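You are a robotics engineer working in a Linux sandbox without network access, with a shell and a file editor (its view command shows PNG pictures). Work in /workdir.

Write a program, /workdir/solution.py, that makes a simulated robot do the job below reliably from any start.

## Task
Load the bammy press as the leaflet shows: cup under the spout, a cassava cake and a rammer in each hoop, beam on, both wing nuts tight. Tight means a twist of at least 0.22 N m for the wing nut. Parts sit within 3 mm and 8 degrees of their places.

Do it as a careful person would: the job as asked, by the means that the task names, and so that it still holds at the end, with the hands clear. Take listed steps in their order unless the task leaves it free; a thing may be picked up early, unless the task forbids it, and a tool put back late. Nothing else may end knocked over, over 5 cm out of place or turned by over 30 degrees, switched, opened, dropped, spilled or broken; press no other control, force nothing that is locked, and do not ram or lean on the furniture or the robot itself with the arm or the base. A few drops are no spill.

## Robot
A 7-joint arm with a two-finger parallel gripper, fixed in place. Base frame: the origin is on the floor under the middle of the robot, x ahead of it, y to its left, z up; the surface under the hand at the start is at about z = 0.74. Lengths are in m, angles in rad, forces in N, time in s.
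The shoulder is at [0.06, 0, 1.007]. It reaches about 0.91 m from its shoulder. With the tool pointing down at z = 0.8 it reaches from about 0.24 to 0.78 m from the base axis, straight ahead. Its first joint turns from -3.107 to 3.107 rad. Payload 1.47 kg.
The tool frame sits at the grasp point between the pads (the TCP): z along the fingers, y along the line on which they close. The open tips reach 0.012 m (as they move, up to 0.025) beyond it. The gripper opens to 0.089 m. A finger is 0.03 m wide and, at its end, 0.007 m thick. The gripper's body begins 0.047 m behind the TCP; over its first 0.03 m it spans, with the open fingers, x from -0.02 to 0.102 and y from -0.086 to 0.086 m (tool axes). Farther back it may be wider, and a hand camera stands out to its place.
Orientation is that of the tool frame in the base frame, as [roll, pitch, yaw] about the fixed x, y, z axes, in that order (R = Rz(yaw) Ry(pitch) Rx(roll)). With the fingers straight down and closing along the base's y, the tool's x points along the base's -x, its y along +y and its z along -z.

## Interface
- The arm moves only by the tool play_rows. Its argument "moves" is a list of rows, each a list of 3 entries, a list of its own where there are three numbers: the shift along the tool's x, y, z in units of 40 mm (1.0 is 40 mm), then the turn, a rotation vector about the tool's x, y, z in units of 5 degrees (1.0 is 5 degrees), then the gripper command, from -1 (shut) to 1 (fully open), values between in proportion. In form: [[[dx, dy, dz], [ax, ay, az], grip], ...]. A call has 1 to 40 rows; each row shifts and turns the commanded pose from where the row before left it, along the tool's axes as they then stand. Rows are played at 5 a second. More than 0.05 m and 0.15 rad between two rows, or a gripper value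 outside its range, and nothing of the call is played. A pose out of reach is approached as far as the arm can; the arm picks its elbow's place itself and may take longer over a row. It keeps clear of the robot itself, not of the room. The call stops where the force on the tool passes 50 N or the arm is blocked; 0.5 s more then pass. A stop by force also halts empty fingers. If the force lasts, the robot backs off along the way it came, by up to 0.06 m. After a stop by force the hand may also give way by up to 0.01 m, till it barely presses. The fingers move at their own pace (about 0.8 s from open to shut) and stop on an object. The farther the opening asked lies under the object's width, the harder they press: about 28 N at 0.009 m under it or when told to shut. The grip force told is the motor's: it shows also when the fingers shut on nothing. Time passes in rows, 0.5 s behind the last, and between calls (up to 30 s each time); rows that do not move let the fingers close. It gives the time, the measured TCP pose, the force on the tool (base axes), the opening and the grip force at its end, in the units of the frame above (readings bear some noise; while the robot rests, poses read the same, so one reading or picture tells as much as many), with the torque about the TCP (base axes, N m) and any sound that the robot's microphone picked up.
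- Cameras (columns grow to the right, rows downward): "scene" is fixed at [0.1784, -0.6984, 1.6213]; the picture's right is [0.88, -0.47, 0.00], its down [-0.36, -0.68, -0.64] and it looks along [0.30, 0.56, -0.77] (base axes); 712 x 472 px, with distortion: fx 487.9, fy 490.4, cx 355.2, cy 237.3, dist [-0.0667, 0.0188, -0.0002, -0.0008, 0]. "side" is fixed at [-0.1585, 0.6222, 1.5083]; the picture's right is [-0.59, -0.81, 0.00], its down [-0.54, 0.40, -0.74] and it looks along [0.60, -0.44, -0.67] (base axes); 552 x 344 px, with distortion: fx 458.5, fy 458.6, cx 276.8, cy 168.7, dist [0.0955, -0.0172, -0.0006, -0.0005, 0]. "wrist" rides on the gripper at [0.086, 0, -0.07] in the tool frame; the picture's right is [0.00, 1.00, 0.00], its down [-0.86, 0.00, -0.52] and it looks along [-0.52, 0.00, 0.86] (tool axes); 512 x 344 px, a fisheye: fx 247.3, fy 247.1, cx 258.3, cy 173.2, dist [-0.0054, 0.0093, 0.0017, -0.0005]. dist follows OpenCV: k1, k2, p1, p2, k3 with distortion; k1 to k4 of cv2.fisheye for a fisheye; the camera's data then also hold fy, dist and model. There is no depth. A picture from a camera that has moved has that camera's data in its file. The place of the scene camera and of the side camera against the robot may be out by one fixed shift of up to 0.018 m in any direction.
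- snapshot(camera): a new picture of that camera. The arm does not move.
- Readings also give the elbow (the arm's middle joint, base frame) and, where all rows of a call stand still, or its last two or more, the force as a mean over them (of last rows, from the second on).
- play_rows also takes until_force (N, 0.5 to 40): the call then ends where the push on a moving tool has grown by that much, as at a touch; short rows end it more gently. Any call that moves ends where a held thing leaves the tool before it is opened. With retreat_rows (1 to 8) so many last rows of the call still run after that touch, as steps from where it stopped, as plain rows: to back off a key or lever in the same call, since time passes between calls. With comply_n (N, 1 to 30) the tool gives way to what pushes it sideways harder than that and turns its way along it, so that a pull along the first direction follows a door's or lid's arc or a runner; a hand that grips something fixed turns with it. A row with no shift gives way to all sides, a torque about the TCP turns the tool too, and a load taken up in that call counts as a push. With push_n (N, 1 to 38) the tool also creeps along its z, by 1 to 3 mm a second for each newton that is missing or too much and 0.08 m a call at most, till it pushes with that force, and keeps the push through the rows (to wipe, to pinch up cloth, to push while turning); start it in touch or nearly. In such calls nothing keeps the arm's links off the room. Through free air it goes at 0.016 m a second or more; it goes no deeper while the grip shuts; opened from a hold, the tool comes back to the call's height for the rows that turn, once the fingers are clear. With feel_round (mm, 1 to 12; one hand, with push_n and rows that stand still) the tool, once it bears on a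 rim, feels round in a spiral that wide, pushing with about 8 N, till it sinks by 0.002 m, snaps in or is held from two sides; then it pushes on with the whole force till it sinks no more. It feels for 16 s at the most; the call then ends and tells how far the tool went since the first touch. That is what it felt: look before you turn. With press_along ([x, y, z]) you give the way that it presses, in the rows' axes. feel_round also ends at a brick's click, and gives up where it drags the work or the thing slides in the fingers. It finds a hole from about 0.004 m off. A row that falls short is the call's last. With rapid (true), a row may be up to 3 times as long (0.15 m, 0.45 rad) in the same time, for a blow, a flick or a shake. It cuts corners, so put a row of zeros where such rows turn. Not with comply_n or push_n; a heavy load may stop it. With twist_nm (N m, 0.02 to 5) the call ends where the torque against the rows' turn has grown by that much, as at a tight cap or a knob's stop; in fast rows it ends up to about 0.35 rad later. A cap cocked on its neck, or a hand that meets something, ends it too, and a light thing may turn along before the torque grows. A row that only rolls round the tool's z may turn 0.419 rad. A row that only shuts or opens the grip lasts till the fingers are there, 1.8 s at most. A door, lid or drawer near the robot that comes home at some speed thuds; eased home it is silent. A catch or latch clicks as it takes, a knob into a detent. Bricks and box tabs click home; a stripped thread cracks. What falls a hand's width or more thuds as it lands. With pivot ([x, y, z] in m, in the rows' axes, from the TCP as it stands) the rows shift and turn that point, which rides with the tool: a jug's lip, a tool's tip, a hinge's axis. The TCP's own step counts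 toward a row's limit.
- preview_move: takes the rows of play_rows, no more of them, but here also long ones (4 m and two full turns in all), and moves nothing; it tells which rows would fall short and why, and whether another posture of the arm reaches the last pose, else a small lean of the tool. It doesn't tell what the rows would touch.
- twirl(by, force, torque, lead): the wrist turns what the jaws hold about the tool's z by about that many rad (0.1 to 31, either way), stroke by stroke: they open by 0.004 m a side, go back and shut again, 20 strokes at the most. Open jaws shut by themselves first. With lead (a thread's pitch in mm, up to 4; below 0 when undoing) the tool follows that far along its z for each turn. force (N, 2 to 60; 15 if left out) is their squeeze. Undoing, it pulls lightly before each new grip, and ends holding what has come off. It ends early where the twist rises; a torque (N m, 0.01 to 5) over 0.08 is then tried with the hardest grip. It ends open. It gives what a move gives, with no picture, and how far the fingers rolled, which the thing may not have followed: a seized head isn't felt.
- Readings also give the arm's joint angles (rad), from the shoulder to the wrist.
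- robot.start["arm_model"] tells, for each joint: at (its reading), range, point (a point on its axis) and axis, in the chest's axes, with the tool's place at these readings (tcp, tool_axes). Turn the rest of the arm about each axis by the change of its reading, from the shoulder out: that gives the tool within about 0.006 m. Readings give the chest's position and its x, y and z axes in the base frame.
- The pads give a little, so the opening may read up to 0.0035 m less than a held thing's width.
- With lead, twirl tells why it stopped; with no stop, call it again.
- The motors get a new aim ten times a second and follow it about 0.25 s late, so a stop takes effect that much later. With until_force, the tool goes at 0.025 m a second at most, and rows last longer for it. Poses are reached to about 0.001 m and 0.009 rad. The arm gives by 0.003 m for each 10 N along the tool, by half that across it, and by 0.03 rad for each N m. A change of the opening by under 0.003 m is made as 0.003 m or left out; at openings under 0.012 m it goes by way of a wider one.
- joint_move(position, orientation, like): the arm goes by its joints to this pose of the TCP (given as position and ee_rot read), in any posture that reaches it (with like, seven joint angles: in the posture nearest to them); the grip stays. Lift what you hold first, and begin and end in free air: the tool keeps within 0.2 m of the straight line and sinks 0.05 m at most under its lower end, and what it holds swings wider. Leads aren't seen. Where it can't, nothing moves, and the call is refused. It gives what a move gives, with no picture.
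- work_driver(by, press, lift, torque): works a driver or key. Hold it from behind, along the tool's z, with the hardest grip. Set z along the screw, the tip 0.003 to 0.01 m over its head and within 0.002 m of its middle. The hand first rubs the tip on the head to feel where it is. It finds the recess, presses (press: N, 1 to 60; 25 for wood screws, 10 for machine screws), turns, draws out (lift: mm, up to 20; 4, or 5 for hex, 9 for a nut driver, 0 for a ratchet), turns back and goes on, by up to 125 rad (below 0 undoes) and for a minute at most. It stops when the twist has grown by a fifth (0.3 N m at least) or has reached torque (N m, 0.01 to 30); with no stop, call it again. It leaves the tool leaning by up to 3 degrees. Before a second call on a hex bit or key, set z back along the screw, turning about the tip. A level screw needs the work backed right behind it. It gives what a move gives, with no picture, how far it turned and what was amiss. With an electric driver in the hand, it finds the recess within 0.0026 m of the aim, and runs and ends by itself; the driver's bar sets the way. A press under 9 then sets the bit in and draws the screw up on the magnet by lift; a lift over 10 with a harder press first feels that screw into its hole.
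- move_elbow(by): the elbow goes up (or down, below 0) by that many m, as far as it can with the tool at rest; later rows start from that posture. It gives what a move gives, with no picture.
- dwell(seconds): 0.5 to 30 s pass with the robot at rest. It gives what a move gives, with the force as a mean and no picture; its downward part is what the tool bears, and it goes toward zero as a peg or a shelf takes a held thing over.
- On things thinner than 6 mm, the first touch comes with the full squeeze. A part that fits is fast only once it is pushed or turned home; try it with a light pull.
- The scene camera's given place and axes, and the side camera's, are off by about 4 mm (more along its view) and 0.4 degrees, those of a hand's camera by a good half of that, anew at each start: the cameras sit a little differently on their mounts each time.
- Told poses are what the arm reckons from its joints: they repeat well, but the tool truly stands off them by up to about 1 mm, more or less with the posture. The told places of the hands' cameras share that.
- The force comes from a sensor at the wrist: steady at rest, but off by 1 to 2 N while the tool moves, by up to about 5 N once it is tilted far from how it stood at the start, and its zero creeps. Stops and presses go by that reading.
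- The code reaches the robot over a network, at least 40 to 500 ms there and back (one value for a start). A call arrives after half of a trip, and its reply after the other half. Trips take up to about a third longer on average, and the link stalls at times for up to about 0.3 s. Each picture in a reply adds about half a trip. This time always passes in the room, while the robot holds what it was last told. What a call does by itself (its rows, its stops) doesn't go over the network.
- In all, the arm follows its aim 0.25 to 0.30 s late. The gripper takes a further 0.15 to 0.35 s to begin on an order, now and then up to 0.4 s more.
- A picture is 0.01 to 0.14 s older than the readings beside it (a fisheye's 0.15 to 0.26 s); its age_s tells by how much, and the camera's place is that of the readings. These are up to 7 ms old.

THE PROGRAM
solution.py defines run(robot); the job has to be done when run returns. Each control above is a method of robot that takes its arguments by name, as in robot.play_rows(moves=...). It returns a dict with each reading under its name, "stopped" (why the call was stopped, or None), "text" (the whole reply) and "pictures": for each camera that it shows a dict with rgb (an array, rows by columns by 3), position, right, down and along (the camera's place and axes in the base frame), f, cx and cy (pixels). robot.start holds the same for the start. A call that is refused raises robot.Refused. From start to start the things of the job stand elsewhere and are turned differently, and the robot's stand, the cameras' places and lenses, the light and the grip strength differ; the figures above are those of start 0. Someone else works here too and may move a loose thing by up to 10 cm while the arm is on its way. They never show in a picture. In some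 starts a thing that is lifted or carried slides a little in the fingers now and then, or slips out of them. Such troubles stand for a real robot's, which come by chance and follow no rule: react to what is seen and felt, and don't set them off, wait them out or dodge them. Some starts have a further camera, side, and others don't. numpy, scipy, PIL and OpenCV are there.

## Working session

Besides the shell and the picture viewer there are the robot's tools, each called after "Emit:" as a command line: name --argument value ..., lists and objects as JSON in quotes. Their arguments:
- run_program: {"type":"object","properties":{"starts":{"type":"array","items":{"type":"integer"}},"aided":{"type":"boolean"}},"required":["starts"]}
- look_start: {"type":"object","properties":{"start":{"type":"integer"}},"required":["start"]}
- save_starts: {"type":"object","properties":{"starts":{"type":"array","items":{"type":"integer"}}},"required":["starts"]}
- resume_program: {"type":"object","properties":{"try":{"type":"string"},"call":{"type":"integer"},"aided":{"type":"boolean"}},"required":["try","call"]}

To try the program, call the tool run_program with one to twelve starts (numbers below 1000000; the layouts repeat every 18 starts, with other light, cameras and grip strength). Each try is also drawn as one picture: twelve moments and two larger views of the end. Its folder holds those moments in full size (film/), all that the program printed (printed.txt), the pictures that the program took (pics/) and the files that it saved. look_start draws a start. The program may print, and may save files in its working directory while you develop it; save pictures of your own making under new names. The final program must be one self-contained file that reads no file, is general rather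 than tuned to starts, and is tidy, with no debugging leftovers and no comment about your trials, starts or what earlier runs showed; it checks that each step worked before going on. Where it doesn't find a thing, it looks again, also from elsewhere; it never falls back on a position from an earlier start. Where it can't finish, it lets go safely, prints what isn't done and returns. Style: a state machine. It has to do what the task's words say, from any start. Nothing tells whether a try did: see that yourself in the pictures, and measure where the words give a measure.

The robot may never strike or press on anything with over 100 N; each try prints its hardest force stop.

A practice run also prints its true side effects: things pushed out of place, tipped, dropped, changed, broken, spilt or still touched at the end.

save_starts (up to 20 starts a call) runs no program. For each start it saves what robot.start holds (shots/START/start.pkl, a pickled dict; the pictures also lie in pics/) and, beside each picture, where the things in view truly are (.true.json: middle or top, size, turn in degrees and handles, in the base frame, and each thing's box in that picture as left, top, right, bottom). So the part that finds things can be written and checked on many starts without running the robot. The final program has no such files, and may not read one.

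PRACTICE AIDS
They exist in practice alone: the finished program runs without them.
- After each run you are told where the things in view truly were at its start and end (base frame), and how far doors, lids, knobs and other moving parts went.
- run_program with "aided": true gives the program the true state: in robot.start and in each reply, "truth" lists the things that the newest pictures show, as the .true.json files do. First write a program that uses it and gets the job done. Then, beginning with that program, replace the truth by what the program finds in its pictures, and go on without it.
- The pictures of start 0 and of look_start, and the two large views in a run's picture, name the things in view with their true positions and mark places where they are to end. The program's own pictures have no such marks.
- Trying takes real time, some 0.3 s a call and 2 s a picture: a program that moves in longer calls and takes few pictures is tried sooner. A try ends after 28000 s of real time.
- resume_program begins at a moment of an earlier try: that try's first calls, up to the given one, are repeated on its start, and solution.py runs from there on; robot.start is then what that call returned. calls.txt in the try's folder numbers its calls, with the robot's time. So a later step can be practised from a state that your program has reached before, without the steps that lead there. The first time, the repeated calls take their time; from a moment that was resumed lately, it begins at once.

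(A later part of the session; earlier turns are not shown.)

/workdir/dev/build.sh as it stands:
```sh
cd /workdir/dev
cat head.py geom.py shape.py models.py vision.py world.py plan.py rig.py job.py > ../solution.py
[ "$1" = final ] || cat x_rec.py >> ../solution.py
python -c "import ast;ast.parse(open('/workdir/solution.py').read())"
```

```bash
cd /workdir/dev; cat plan.py
```

```text
# ---- Grasps and paths ----

@dataclass(frozen=True)
class Pinch:
    """A way to hold a thing, in its own frame."""
    point: tuple
    across: tuple
    width: float
    bite: float = 0.008  # how far the fingertips pass the point
    cost: float = 0.0
    slide: float = 0.0   # how far off the middle of the pads the point lies, towards their lower corner


@dataclass(eq=False)
class Grasp:
    tool: np.ndarray
    hold: np.ndarray    # the thing's pose in the tool's frame
    width: float
    opening: float
    style: tuple
    cost: float


def pinches(thing):
    kind, R = thing.kind, thing.pose[:3, :3]
    if kind.long:
        width, offsets = (0.058, (-0.035, -0.05, -0.075, -0.11)) if kind is BOARD else (0.03, (0.04, -0.035, 0, 0.075, -0.075, -0.11))
        camera_on_x = -np.sign(R[2, 2])
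        return [Pinch((s * x, 0, kind.height * 0.4), (0, s * camera_on_x, 0), width, 0.006, 1.5 * i)
                for i, x in enumerate(offsets) for s in (-1, 1)]
    if kind is NUT and thing.tilt < 0.5:
        return [Pinch((0, 0, 0.0165), (s, 0, 0), 0.046, 0.007) for s in (-1, 1)]
    width = {CUP: 0.0505, HOOP: 0.049, CAKE: 0.041, RAMMER: 0.041, NUT: 0.046}[kind]
    if abs(R[2, 2]) < 0.7:
        lengthwise, crosswise = about_z(heading(R[:, 2])).T[:2] @ R
        along = {CAKE: 0.014, RAMMER: 0.015, NUT: 0.0165}.get(kind, kind.height / 2)
        ways = [Pinch((0, 0, along), s * crosswise, width, 0.004 if kind is NUT else 0.008) for s in (-1, 1)]
        if kind is NUT:
            ways += [Pinch((0, 0, 0.0113), s * lengthwise, 0.026, cost=4) for s in (-1, 1)]
            ways += [Pinch(w.point, w.across, w.width, 0.005, w.cost + 2, 0.01) for w in ways]
        return ways
    if kind is NUT:
        return [Pinch((0, 0, 0.0165), (s, 0, 0), width) for s in (-1, 1)]
    height, bite = {CUP: (0.028, 0.01), HOOP: (0.026, 0.01), CAKE: (0.0145, 0.0045), RAMMER: (0.027, 0.008)}[kind]
    if R[2, 2] < 0:
        height = 0.005 if kind is RAMMER else kind.height - height
    elif kind is RAMMER:
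        width = 0.024
    return [Pinch((0, 0, height), (np.cos(a), np.sin(a), 0), width, bite) for a in np.arange(24) * np.pi / 12]


def blend(a, b, share):
    spin = Rotation.from_matrix(b[:3, :3] @ a[:3, :3].T).as_rotvec()
    return frame(turn(spin * share) @ a[:3, :3], a[:3, 3] + share * (b[:3, 3] - a[:3, 3]))


def apart(a, b):
    """The distance and the angle between two poses."""
    return np.linalg.norm(a[:3, 3] - b[:3, 3]), Rotation.from_matrix(a[:3, :3] @ b[:3, :3].T).magnitude()


class Planner:
    """Chooses viewpoints, grasps and paths that the arm reaches without touching anything."""

    HOVER = 0.045

    def __init__(self, arm, world):
        self.arm, self.world = arm, world

    def outward(self, point):
        return heading(point - self.arm.shoulder)

    def room(self, tool, q, width, but=None, enough=0.03):
        """How far hand and forearm stay from everything but the table."""
        things = self.world.others(but)
        joints = self.arm.forward(q[None])[1][0]
        forearm = np.vstack([np.linspace(joints[3], joints[4], 6), joints[6]])
        enough = min([enough] + [t.distance(forearm).min() - 0.055 for t in things if t.kind.long])
        return self.world.clearance(hand_shape(round(width, 3)), tool, things, enough)

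    def over_table(self, tool, width):
        return self.world.above_table(hand_shape(round(width, 3)), tool)

    def reach(self, tools, rises):
        """Joint angles at each tool pose and each rise above it, and whether all are reached."""
        q, ok = self.arm.solve([shifted(T, UP * rise) for T in tools for rise in rises])
        q, ok = q.reshape(len(tools), len(rises), 7), ok.reshape(len(tools), len(rises)).all(1)
        return q, ok & (np.ptp(q[..., 6], axis=1) < 1)

    def viewpoint(self, target, distance, side=None, lean=0.54, slack=(0, 0.5, -0.5, 1, -1, 1.6, -1.6)):
        """A tool pose from which the camera looks at the target, as near to the wish as can be."""
        side = self.outward(target) if side is None else side
        wishes = [(abs(s) + 3 * abs(l) + 10 * d, looking(target, distance + d, side + s, lean + l))
                  for s in slack for l in (0, 0.2, -0.2, 0.4, -0.4, 0.6) for d in (0, 0.05, 0.1)]
        tools = [T for _, T in sorted(wishes, key=lambda w: w[0])]
        q, ok = self.arm.solve(tools)
        for i in np.flatnonzero(ok & (q[:, 3] < 2.82)):
            if min(self.room(tools[i], q[i], WIDE), self.over_table(tools[i], WIDE)) > 0.025:
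                return tools[i]
        return None

    def grasps(self, thing):
        """All ways to take the thing where it lies, the best first."""
        ways = []
        for n, pinch in enumerate(pinches(thing)):
            point, y = carry(thing.pose, pinch.point), thing.pose[:3, :3] @ pinch.across
            down = thing.pose[:3, 2] * -np.sign(thing.pose[2, 2]) if abs(thing.pose[2, 2]) > 0.9 else y * y[2] - UP
            down /= np.linalg.norm(down)
            for lean in (0, -10, 10, -20, 20, -28, 30, 40, 50, 58):
                R = np.c_[np.cross(y, down), y, down] @ turn([0, np.radians(lean), 0])
                tool = frame(R, point + R @ [pinch.slide * np.sign(R[2, 0]), 0, pinch.bite - fingertip(pinch.width)])
                span = pinch.width / 2 + 0.01
                pads = carry(tool, lattice((-0.015, 0.015), (-span, span), [fingertip(pinch.width)]))
                floor = self.world.table
                if thing.kind is RAMMER and thing.tilt < 0.5:
                    floor = thing.pose[2, 3] + 0.011
                elif thing.bottom > floor + 0.007:
                    floor = thing.bottom
                tool = shifted(tool, UP * max(0.0, floor + 0.0015 - pads[:, 2].min()))
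                bite = fingertip(pinch.width) - carry(inv(tool), point)[2]
                if bite > (0.001 if pinch.slide else 0.0025 if thing.kind.order else -0.002):
                    style = (lean, n if thing.kind.order or thing.tilt > 0.7 else 0)
                    ways.append(Grasp(tool, inv(tool) @ thing.pose, pinch.width, 0, style, pinch.cost + abs(lean) / 12))
        q, ok = self.reach([g.tool for g in ways], (0, self.HOVER))
        good = []
        for i in np.flatnonzero(ok):
            grasp = ways[i]
            for margin, cost in ((0.007, 0), (0.003, 1.5)):
                grasp.opening = grasp.width + 2 * margin
                if self.over_table(grasp.tool, grasp.opening) < 0.0005:
                    continue
                room = min(self.room(shifted(grasp.tool, UP * rise), q[i, 0], grasp.opening, thing, 0.012)
                           for rise in (0, 0.022, self.HOVER))
                if room > 0.0012:
                    grasp.cost += cost + 300 * (0.012 - room) + 0.25 * abs(q[i, 0, 6]) + 2 * max(0, 0.75 - q[i, :, 3].min())
                    good.append(grasp)
                    break
        return sorted(good, key=lambda g: g.cost)

    def delivery(self, slot, goal, hold, width, but=None):
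        """The cheapest (cost, pose of the thing) in which this hold brings it into the slot, or None."""
        count = 24 if slot.kind.order == 0 or slot.kind is NUT else slot.kind.order
        poses = [goal @ frame(about_z(2 * np.pi * i / count)) for i in range(count)]
        tools = [pose @ inv(hold) for pose in poses]
        rises = np.linspace(max(slot.bottom, 0), slot.entry + 0.012, 5 if slot.kind.long else 3)
        q, ok = self.reach(tools, rises)
        options = []
        for i in np.flatnonzero(ok):
            room = min(self.room(shifted(tools[i], UP * rise), q[i, k], width + 0.008 * (k == 0), but, 0.012)
                       for k, rise in enumerate(rises))
            if room > 0.0006:
                wrist = abs(q[i, 0, 6] + 2.3) if slot.kind is NUT else 0.25 * abs(q[i, 0, 6])
                options.append((150 * (0.012 - room) + wrist, poses[i]))
        return min(options, key=lambda o: o[0], default=None)

    def direct(self, thing, grasps, slot, goal):
        """The best grasp that takes the thing straight to its slot, or None."""
        best, least, tried = None, np.inf, set()
        for grasp in grasps if thing.tilt < 0.5 else ():
            if grasp.style not in tried and grasp.cost < least and abs(grasp.style[0]) <= slot.kind.most_lean:
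                tried.add(grasp.style)
                option = self.delivery(slot, goal, grasp.hold, grasp.width, thing)
                if option and grasp.cost + option[0] < least:
                    best, least = grasp, grasp.cost + option[0]
        return best

    def outcomes(self, kind, hold):
        """(cost, lean) for each lean of the hand at which a thing held so could be set down."""
        found = []
        for lean in np.radians((0, -10, 10, -20, 20, -28, 30, 40, 50, 58)):
            R = hand(0, lean) @ hold[:3, :3]
            tilt = math.degrees(math.acos(np.clip(R[2, 2], -1, 1)))
            rest = min(kind.rests, key=lambda t: abs(t - tilt))
            off = abs(rest - tilt) + (math.degrees(max(0.0, abs(R[2, 0]) - 0.32)) if kind.order and rest else 0)
            settles = rest == 0 and not kind.long or kind is NUT and 90 < rest < tilt  # it drops onto its foot, or off its wing tips
            if off < (33 if settles else 14):
                found.append((rest / 6 + (off / 14) ** 2 + abs(lean), lean))
        return sorted(found)

    def bare_spots(self, thing, near):
        """Free places on the table within easy reach, the handiest first."""
        world, size = self.world, thing.kind.shape.size
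        spots = world.map.grid[::6, ::6][(world.map.firm & (world.map.off_mat > size + 0.025))[::6, ::6]]
        spots[:, 2] = world.table
        radius = np.linalg.norm((spots - self.arm.shoulder)[:, :2], axis=1)
        room = np.min([t.distance(spots + UP * 0.005) for t in world.others(thing)], 0)
        cost = np.linalg.norm(spots - near, axis=1) + 2 * np.abs(radius - 0.56) + 3 * np.maximum(0, 0.11 - room)
        keep = (radius > 0.35) & (radius < 0.66) & (room > 0.055)
        return spots[keep][np.argsort(cost[keep])]

    def places_to_set_down(self, thing, hold, width, lean):
        """Tool poses with this lean that stand the held thing on a free place, the handiest first."""
        tools, shape = [], thing.kind.shape
        for spot in self.bare_spots(thing, thing.middle)[:40]:
            for aside in (0, 0.8, -0.8, 1.6, -1.6):
                R = hand(self.outward(spot) + aside, lean)
                tool = resting(thing.kind, R @ hold[:3, :3], spot) @ inv(hold)
                axis = R @ hold[:3, 2]
                if axis[2] > 0.8 or math.cos(heading(axis) - self.outward(spot)) > -0.4:
                    tools.append(shifted(tool, UP * max(0.0, 0.001 - self.over_table(tool, width))))
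        q, ok = self.reach(tools, (0, self.HOVER)) if tools else (None, [])
        for i in np.flatnonzero(ok):
            if (self.world.above_table(shape, tools[i] @ hold) < 0.009 and self.room(tools[i], q[i, 0], width + 0.016, thing) > 0.015
                    and self.world.clearance(shape, tools[i] @ hold, self.world.others(thing)) > 0.025):
                yield tools[i]

    def landed(self, kind, pose):
        """The thing as it comes to rest when it is let go of just above the table."""
        return Thing(kind, resting(kind, at_rest(kind, pose[:3, :3])[0], [*Thing(kind, pose).middle[:2], self.world.table]))

    def rightable(self, thing):
        """Whether the thing stands upright, or one more grasp would bring it nearer to that."""
        now = math.degrees(thing.tilt) / 6
        return now < 1 or any(cost < now - 2 for grasp in self.grasps(thing) for cost, _ in self.outcomes(thing.kind, grasp.hold))

    def set_down(self, thing, hold, width):
        """The tool pose that stands the held thing on a free place, as upright as the hand can; or None."""
        for _, lean in self.outcomes(thing.kind, hold):
            tools = list(islice(self.places_to_set_down(thing, hold, width, lean), 20))
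            if tools:
                return next((tool for tool in tools if self.rightable(self.landed(thing.kind, tool @ hold))), tools[0])
        return None

    def staging(self, thing, grasps):
        """The best grasp to set the thing down nearer by or more upright, or None."""
        options = [(grasp.cost / 2 + cost, i, lean)
                   for i, grasp in enumerate(grasps) for cost, lean in self.outcomes(thing.kind, grasp.hold)]
        for _, i, lean in sorted(options)[:30]:
            if next(self.places_to_set_down(thing, grasps[i].hold, grasps[i].width, lean), None) is not None:
                return grasps[i]
        return None

    def dragging(self, thing, attempt):
        """A tool pose with shut fingers on top of the thing, and a way to draw it that gains room; or None."""
        def gain(way):
            poses = [shifted(thing.pose, way * share + UP * rise) for share in (0.2, 0.5, 1) for rise in (0, 0.03)]
            return sum(world.clearance(shape, pose, world.others(thing)) for pose in poses)

        world, shape = self.world, thing.kind.shape
        way = sorted((about_z(a)[:, 0] * 0.03 for a in np.arange(12) * np.pi / 6), key=gain)[-1 - attempt % 3]
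        top = np.array([*thing.middle[:2], carry(thing.pose, shape.corners)[:, 2].max()])
        sides = [heading(way) + aside + back for aside in (0, 0.5, -0.5, 1, -1, np.pi / 2) for back in (np.pi, 0)]
        turns = [hand(side, lean) for lean in (0, 0.3, -0.3, 0.6) for side in sides]
        tools = [frame(R, top - R @ [0.015 * -np.sign(round(R[2, 0], 3)), 0, fingertip(0.0)]) for R in turns]
        q, ok = self.reach(tools + [shifted(tool, way) for tool in tools], (0, 0.03))
        for i in np.flatnonzero(ok.reshape(2, -1).all(0)):
            if all(self.room(shifted(tools[i], by), q[i, 0], 0.0, thing) > 0.003 for by in (0 * way, way, UP * 0.02)):
                return tools[i], way
        return None

    def raised(self, tool, height):
        """The pose lifted to this height, drawn in towards the robot if need be; unchanged if that is out of reach."""
        inward = -about_z(self.outward(tool[:3, 3]))[:, 0]
        tools = [shifted(tool, UP * max(0.0, height - tool[2, 3]) + inward * d) for d in np.arange(8) * 0.02]
        ok = self.arm.solve(tools)[1]
        return tools[ok.argmax()] if ok.any() else tool

    def path(self, start, wrist, end, width, load=None):
        """Tool poses up, across and down again, no higher than is needed to pass everything. `load` is (shape, hold)."""
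        def room(tool, q):
            least = min(self.room(tool, q, width), self.over_table(tool, width))
            if load:
                pose = tool @ load[1]
                least = min(least, self.world.above_table(load[0], pose),
                            self.world.clearance(load[0], pose, self.world.others(), 0.03))
            return least

        def straight(a, b):
            tools = [blend(a, b, share) for share in np.linspace(0, 1, 2 + int(apart(a, b)[0] / 0.02))]
            return tools, self.arm.solve(tools)[0]

        ends, best = [room(T, q) - 0.002 for T, q in zip((start, end), self.arm.solve([start, end])[0])], None
        for height in self.world.table + np.array([0, 0.11, 0.16, 0.21, 0.26, 0.32, 0.38]):
            up, down = straight(start, self.raised(start, height)), straight(self.raised(end, height), end)
            a, b = up[1][-1].copy(), down[1][0]
            a[6] += 2 * np.pi * np.round((wrist - a[6]) / (2 * np.pi))
            qs = np.linspace(a, b, 3 + int(np.abs(b - a) @ STRIDE))[1:-1]
            across = list(self.arm.forward(qs)[0])
            needs = [min(e + 0.3 * apart(tool, T)[0] for e, T in zip(ends, (start, end))) for tool in across]
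            needs = np.minimum(needs + [ends[0]] * len(up[0]) + [ends[1]] * len(down[0]), 0.02)
            lack = 0.0
            for tool, q, need in zip(across + up[0] + down[0], [*qs, *up[1], *down[1]], needs):
                lack = max(lack, (need - room(tool, q)) / max(0.002, 0.7 * need))
                if best and lack >= best[0]:
                    break
            if best is None or lack < best[0]:
                best = lack, up[0][1:] + across + down[0]
            if lack == 0:
                break
        if best[0] >= 1:
            return None
        return self.dipped([start] + best[1], load, room)[1:] if load else best[1]

    def dipped(self, tools, load, room):
        """The same way, but low over open table: what falls from there does not go far."""
        heights = np.array([tool[2, 3] for tool in tools])
        lowest = heights.copy()
        for i, tool in enumerate(tools[1:-1], 1):
            depth = self.world.above_table(load[0], tool @ load[1]) - 0.06
            below = [shifted(tool, -UP * d) for d in np.linspace(0, depth, 2 + int(depth / 0.025))[1:]] if depth > 0 else []
            for lower, q, reached in zip(below, *self.arm.solve(below)) if below else ():
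                if not reached or room(lower, q) < 0.029:
                    break
                lowest[i] = lower[2, 3]
        run = np.cumsum([0] + [np.linalg.norm((a - b)[:2, 3]) + 0.03 * apart(a, b)[1] for a, b in zip(tools, tools[1:])])
        profile = np.minimum(heights, (lowest - 1.5 * np.abs(run[:, None] - run)).max(1))
        return [shifted(tool, UP * dip) for tool, dip in zip(tools, profile - heights)]
```

```bash
cd /workdir/dev; cp ../solution.py final_b.txt; python3 x_resume.py 035_start104 546 APPROACH
```

```text
call 546 373352
```

Emit:
resume_program --try "035_start104" --call 546 --aided true

```text
start 104: the program ran to its end; ended at 1493 s after 285 calls; force stops 0; side effects: none; picture: runs/037_start104/film.png
truly, at the start (base frame, m): enamel drip cup middle [0.547, -0.538, 0.76], turned -33.0 degrees; drain board middle [0.339, 0.0, 0.749], turned 97.0 degrees; press beam middle [0.31, -0.343, 0.75], turned -95.0 degrees; steel hoop middle [0.618, 0.113, 0.758], turned -113.0 degrees; cassava cake middle [0.654, 0.015, 0.75], turned -114.0 degrees; wooden rammer middle [0.486, -0.654, 0.758], turned 86.0 degrees; steel hoop middle [0.638, -0.23, 0.758], turned -3.0 degrees; cassava cake middle [0.706, 0.212, 0.75], turned -94.0 degrees; wooden rammer middle [0.394, -0.209, 0.758], turned 43.0 degrees; steel hoop middle [0.637, -0.106, 0.758], turned 176.0 degrees; cassava cake middle [0.54, 0.07, 0.75], turned 159.0 degrees; wooden rammer middle [0.425, -0.502, 0.758], turned 118.0 degrees; wing nut middle [0.495, -0.372, 0.749], turned 171.0 degrees; wing nut middle [0.649, -0.413, 0.749], turned 30.0 degrees
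truly, at the end (base frame, m): enamel drip cup middle [0.482, -0.15, 0.772], turned 7.0 degrees; drain board middle [0.531, -0.15, 0.807], turned -90.0 degrees; press beam middle [0.546, -0.15, 0.879], turned -90.0 degrees; steel hoop middle [0.546, -0.22, 0.83], turned 173.0 degrees; wooden rammer middle [0.546, -0.221, 0.85], turned 116.0 degrees; steel hoop middle [0.545, -0.08, 0.83], turned -50.0 degrees; wooden rammer middle [0.545, -0.15, 0.85], turned 43.0 degrees; steel hoop middle [0.545, -0.15, 0.83], turned 176.0 degrees; wooden rammer middle [0.546, -0.08, 0.85], turned 148.0 degrees; wing nut middle [0.545, -0.025, 0.9], turned 37.0 degrees; wing nut middle [0.545, -0.275, 0.9], turned -177.0 degrees; leaflet middle [0.832, -0.097, 0.873], turned -91.0 degrees
['  > the press is loaded']
```

```bash
cd /workdir/dev; sh build.sh final; cmp ../solution.py final_b.txt && echo same; cut -c1-200 ../runs/037_start104/trace.txt | head -60
```

```text
same
0 p1 approach->TAKE 1s wing nut [ 396.2 -448.7  750.8] tilt 180 sc 0.73 style (0, 0) cost 0.2 direct False
3 p1 take->SET_ASIDE 0s w 0.046 f 27.5
8 p1 set_aside->LOCATE 1s 
12 p2 locate->APPROACH 0s wing nut [ 390.6 -446.5  749. ] tilt 90 sc 0.63 | true-est [-0.2  0.4 -0.5] tilt 90
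16 p3 approach->TAKE 1s wing nut [ 390.6 -446.7  748.9] tilt 90 sc 0.58 | true-est [-0.3  0.6 -0.5] tilt 90 style (-20, 0) cost 1.7 direct False
19 p3 take->SET_ASIDE 0s w 0.0305 f 27.2
24 p3 set_aside->LOCATE 1s 
28 p4 locate->APPROACH 1s wing nut [ 391.5 -449.7  751.2] tilt 0 sc 0.77 | true-est [-0.1 -0.4 -0.7] tilt 0
33 p5 approach->TAKE 1s wing nut [ 391.5 -449.8  751.2] tilt 0 sc 0.70 | true-est [-0.2 -0.2 -0.7] tilt 0 style (0, 0) cost 0.1 direct True
    p6 hold moved [-0.1  0.2  0.7] mm [-0.  0.  0.] deg e0.72  0 sc 0.72 | true-est [0.4 0.  0.2] tilt 0
36 p6 take->BRING 0s w 0.046 f 27.8
    p7 hold moved [ 0.2  0.1 -0.2] mm [-0.  0.  0.] deg e0.62  0 sc 0.62 | true-est [-0.3  0.3 -0.6] tilt 0
    stop {'until_force': 3} short by 2.9 F [0.4, 0.7, -0.3] M [-0.08, 0.09, 0.01]
44 p7 insert->START_THREAD 0s 
    stop {'until_force': 7} short by -14.9 F [0.8, 2.0, -0.6] M [-0.13, 0.1, 0.01]
48 p7 start_thread->TIGHTEN 0s 
    stop {'twist_nm': 0.13} short by 0.3 F [-0.9, 1.0, 1.0] M [-0.28, 0.24, -0.21]
  > wing nut turned to 0.45 N m
52 p7 tighten->VERIFY 0s 
  > wing nut in place
133 p8 verify->CHOOSE 0s wing nut [544.4 -26.4 900.2] tilt 0 sc 0.57 | true-est [-0.   0.3 -0.7] tilt 0 off goal [ 0.2 -0.1  0. ]
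137 p9 locate->APPROACH 1s wing nut [ 647.7 -413.7  749. ] tilt 90 sc 0.72 | true-est [ 0.6 -0.3 -0.5] tilt 90
140 p10 approach->TAKE 1s wing nut [ 647.8 -413.8  749. ] tilt 90 sc 0.61 | true-est [ 0.6 -0.3 -0.5] tilt 90 style (10, 0) cost 1.0 direct False
143 p10 take->SET_ASIDE 0s w 0.046 f 27.9
148 p10 set_aside->LOCATE 0s 
152 p11 locate->APPROACH 1s wing nut [ 393.7 -451.1  749. ] tilt 90 sc 0.73 | true-est [ 0.7  0.  -0.5] tilt 90
156 p12 approach->TAKE 1s wing nut [ 394.2 -450.8  748.9] tilt 90 sc 0.63 | true-est [ 0.2 -0.2 -0.5] tilt 90 style (-20, 0) cost 1.7 direct False
159 p12 take->SET_ASIDE 0s w 0.0305 f 27.8
164 p12 set_aside->LOCATE 1s 
168 p13 locate->APPROACH 1s wing nut [ 389.7 -450.6  751.2] tilt 0 sc 0.76 | true-est [-0.3  0.6 -0.7] tilt 0
173 p14 approach->TAKE 1s wing nut [ 389.7 -450.9  751.2] tilt 0 sc 0.70 | true-est [-0.3  0.9 -0.7] tilt 0 style (0, 0) cost 0.1 direct True
    p15 hold moved [ 0.2  0.2 -0.1] mm [ 0. -0. -0.] deg e0.71  0 sc 0.71 | true-est [ 0.4  0.2 -0.8] tilt 1
176 p15 take->BRING 0s w 0.0455 f 28.0
    p16 hold moved [-0.   0.1 -0. ] mm [ 0. -0. -0.] deg e0.64  0 sc 0.64 | true-est [ 0.2 -0.1 -0.4] tilt 1
    stop {'until_force': 3} short by 2.3 F [2.6, 1.9, -1.6] M [-0.06, 0.0, -0.02]
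184 p16 insert->START_THREAD 0s 
    stop {'until_force': 7} short by -15.0 F [-0.6, 2.2, -1.6] M [-0.06, 0.12, -0.04]
188 p16 start_thread->TIGHTEN 0s 
    stop {'twist_nm': 0.13} short by 0.7 F [0.1, 1.2, 0.0] M [-0.05, -0.35, -0.13]
  > wing nut turned to 0.42 N m
192 p16 tighten->VERIFY 0s 
  > wing nut in place
274 p17 verify->CHOOSE 0s wing nut [ 544.2 -276.   900.2] tilt 0 sc 0.52 | true-est [ 0.2 -0.  -0.8] tilt 0 off goal [-0.1  0.3  0. ]
279 p17 choose->INSPECT 0s 
279 p18 inspect->FINISH 0s 
  > the press is loaded
282 p19 finish->DONE 0s 
```

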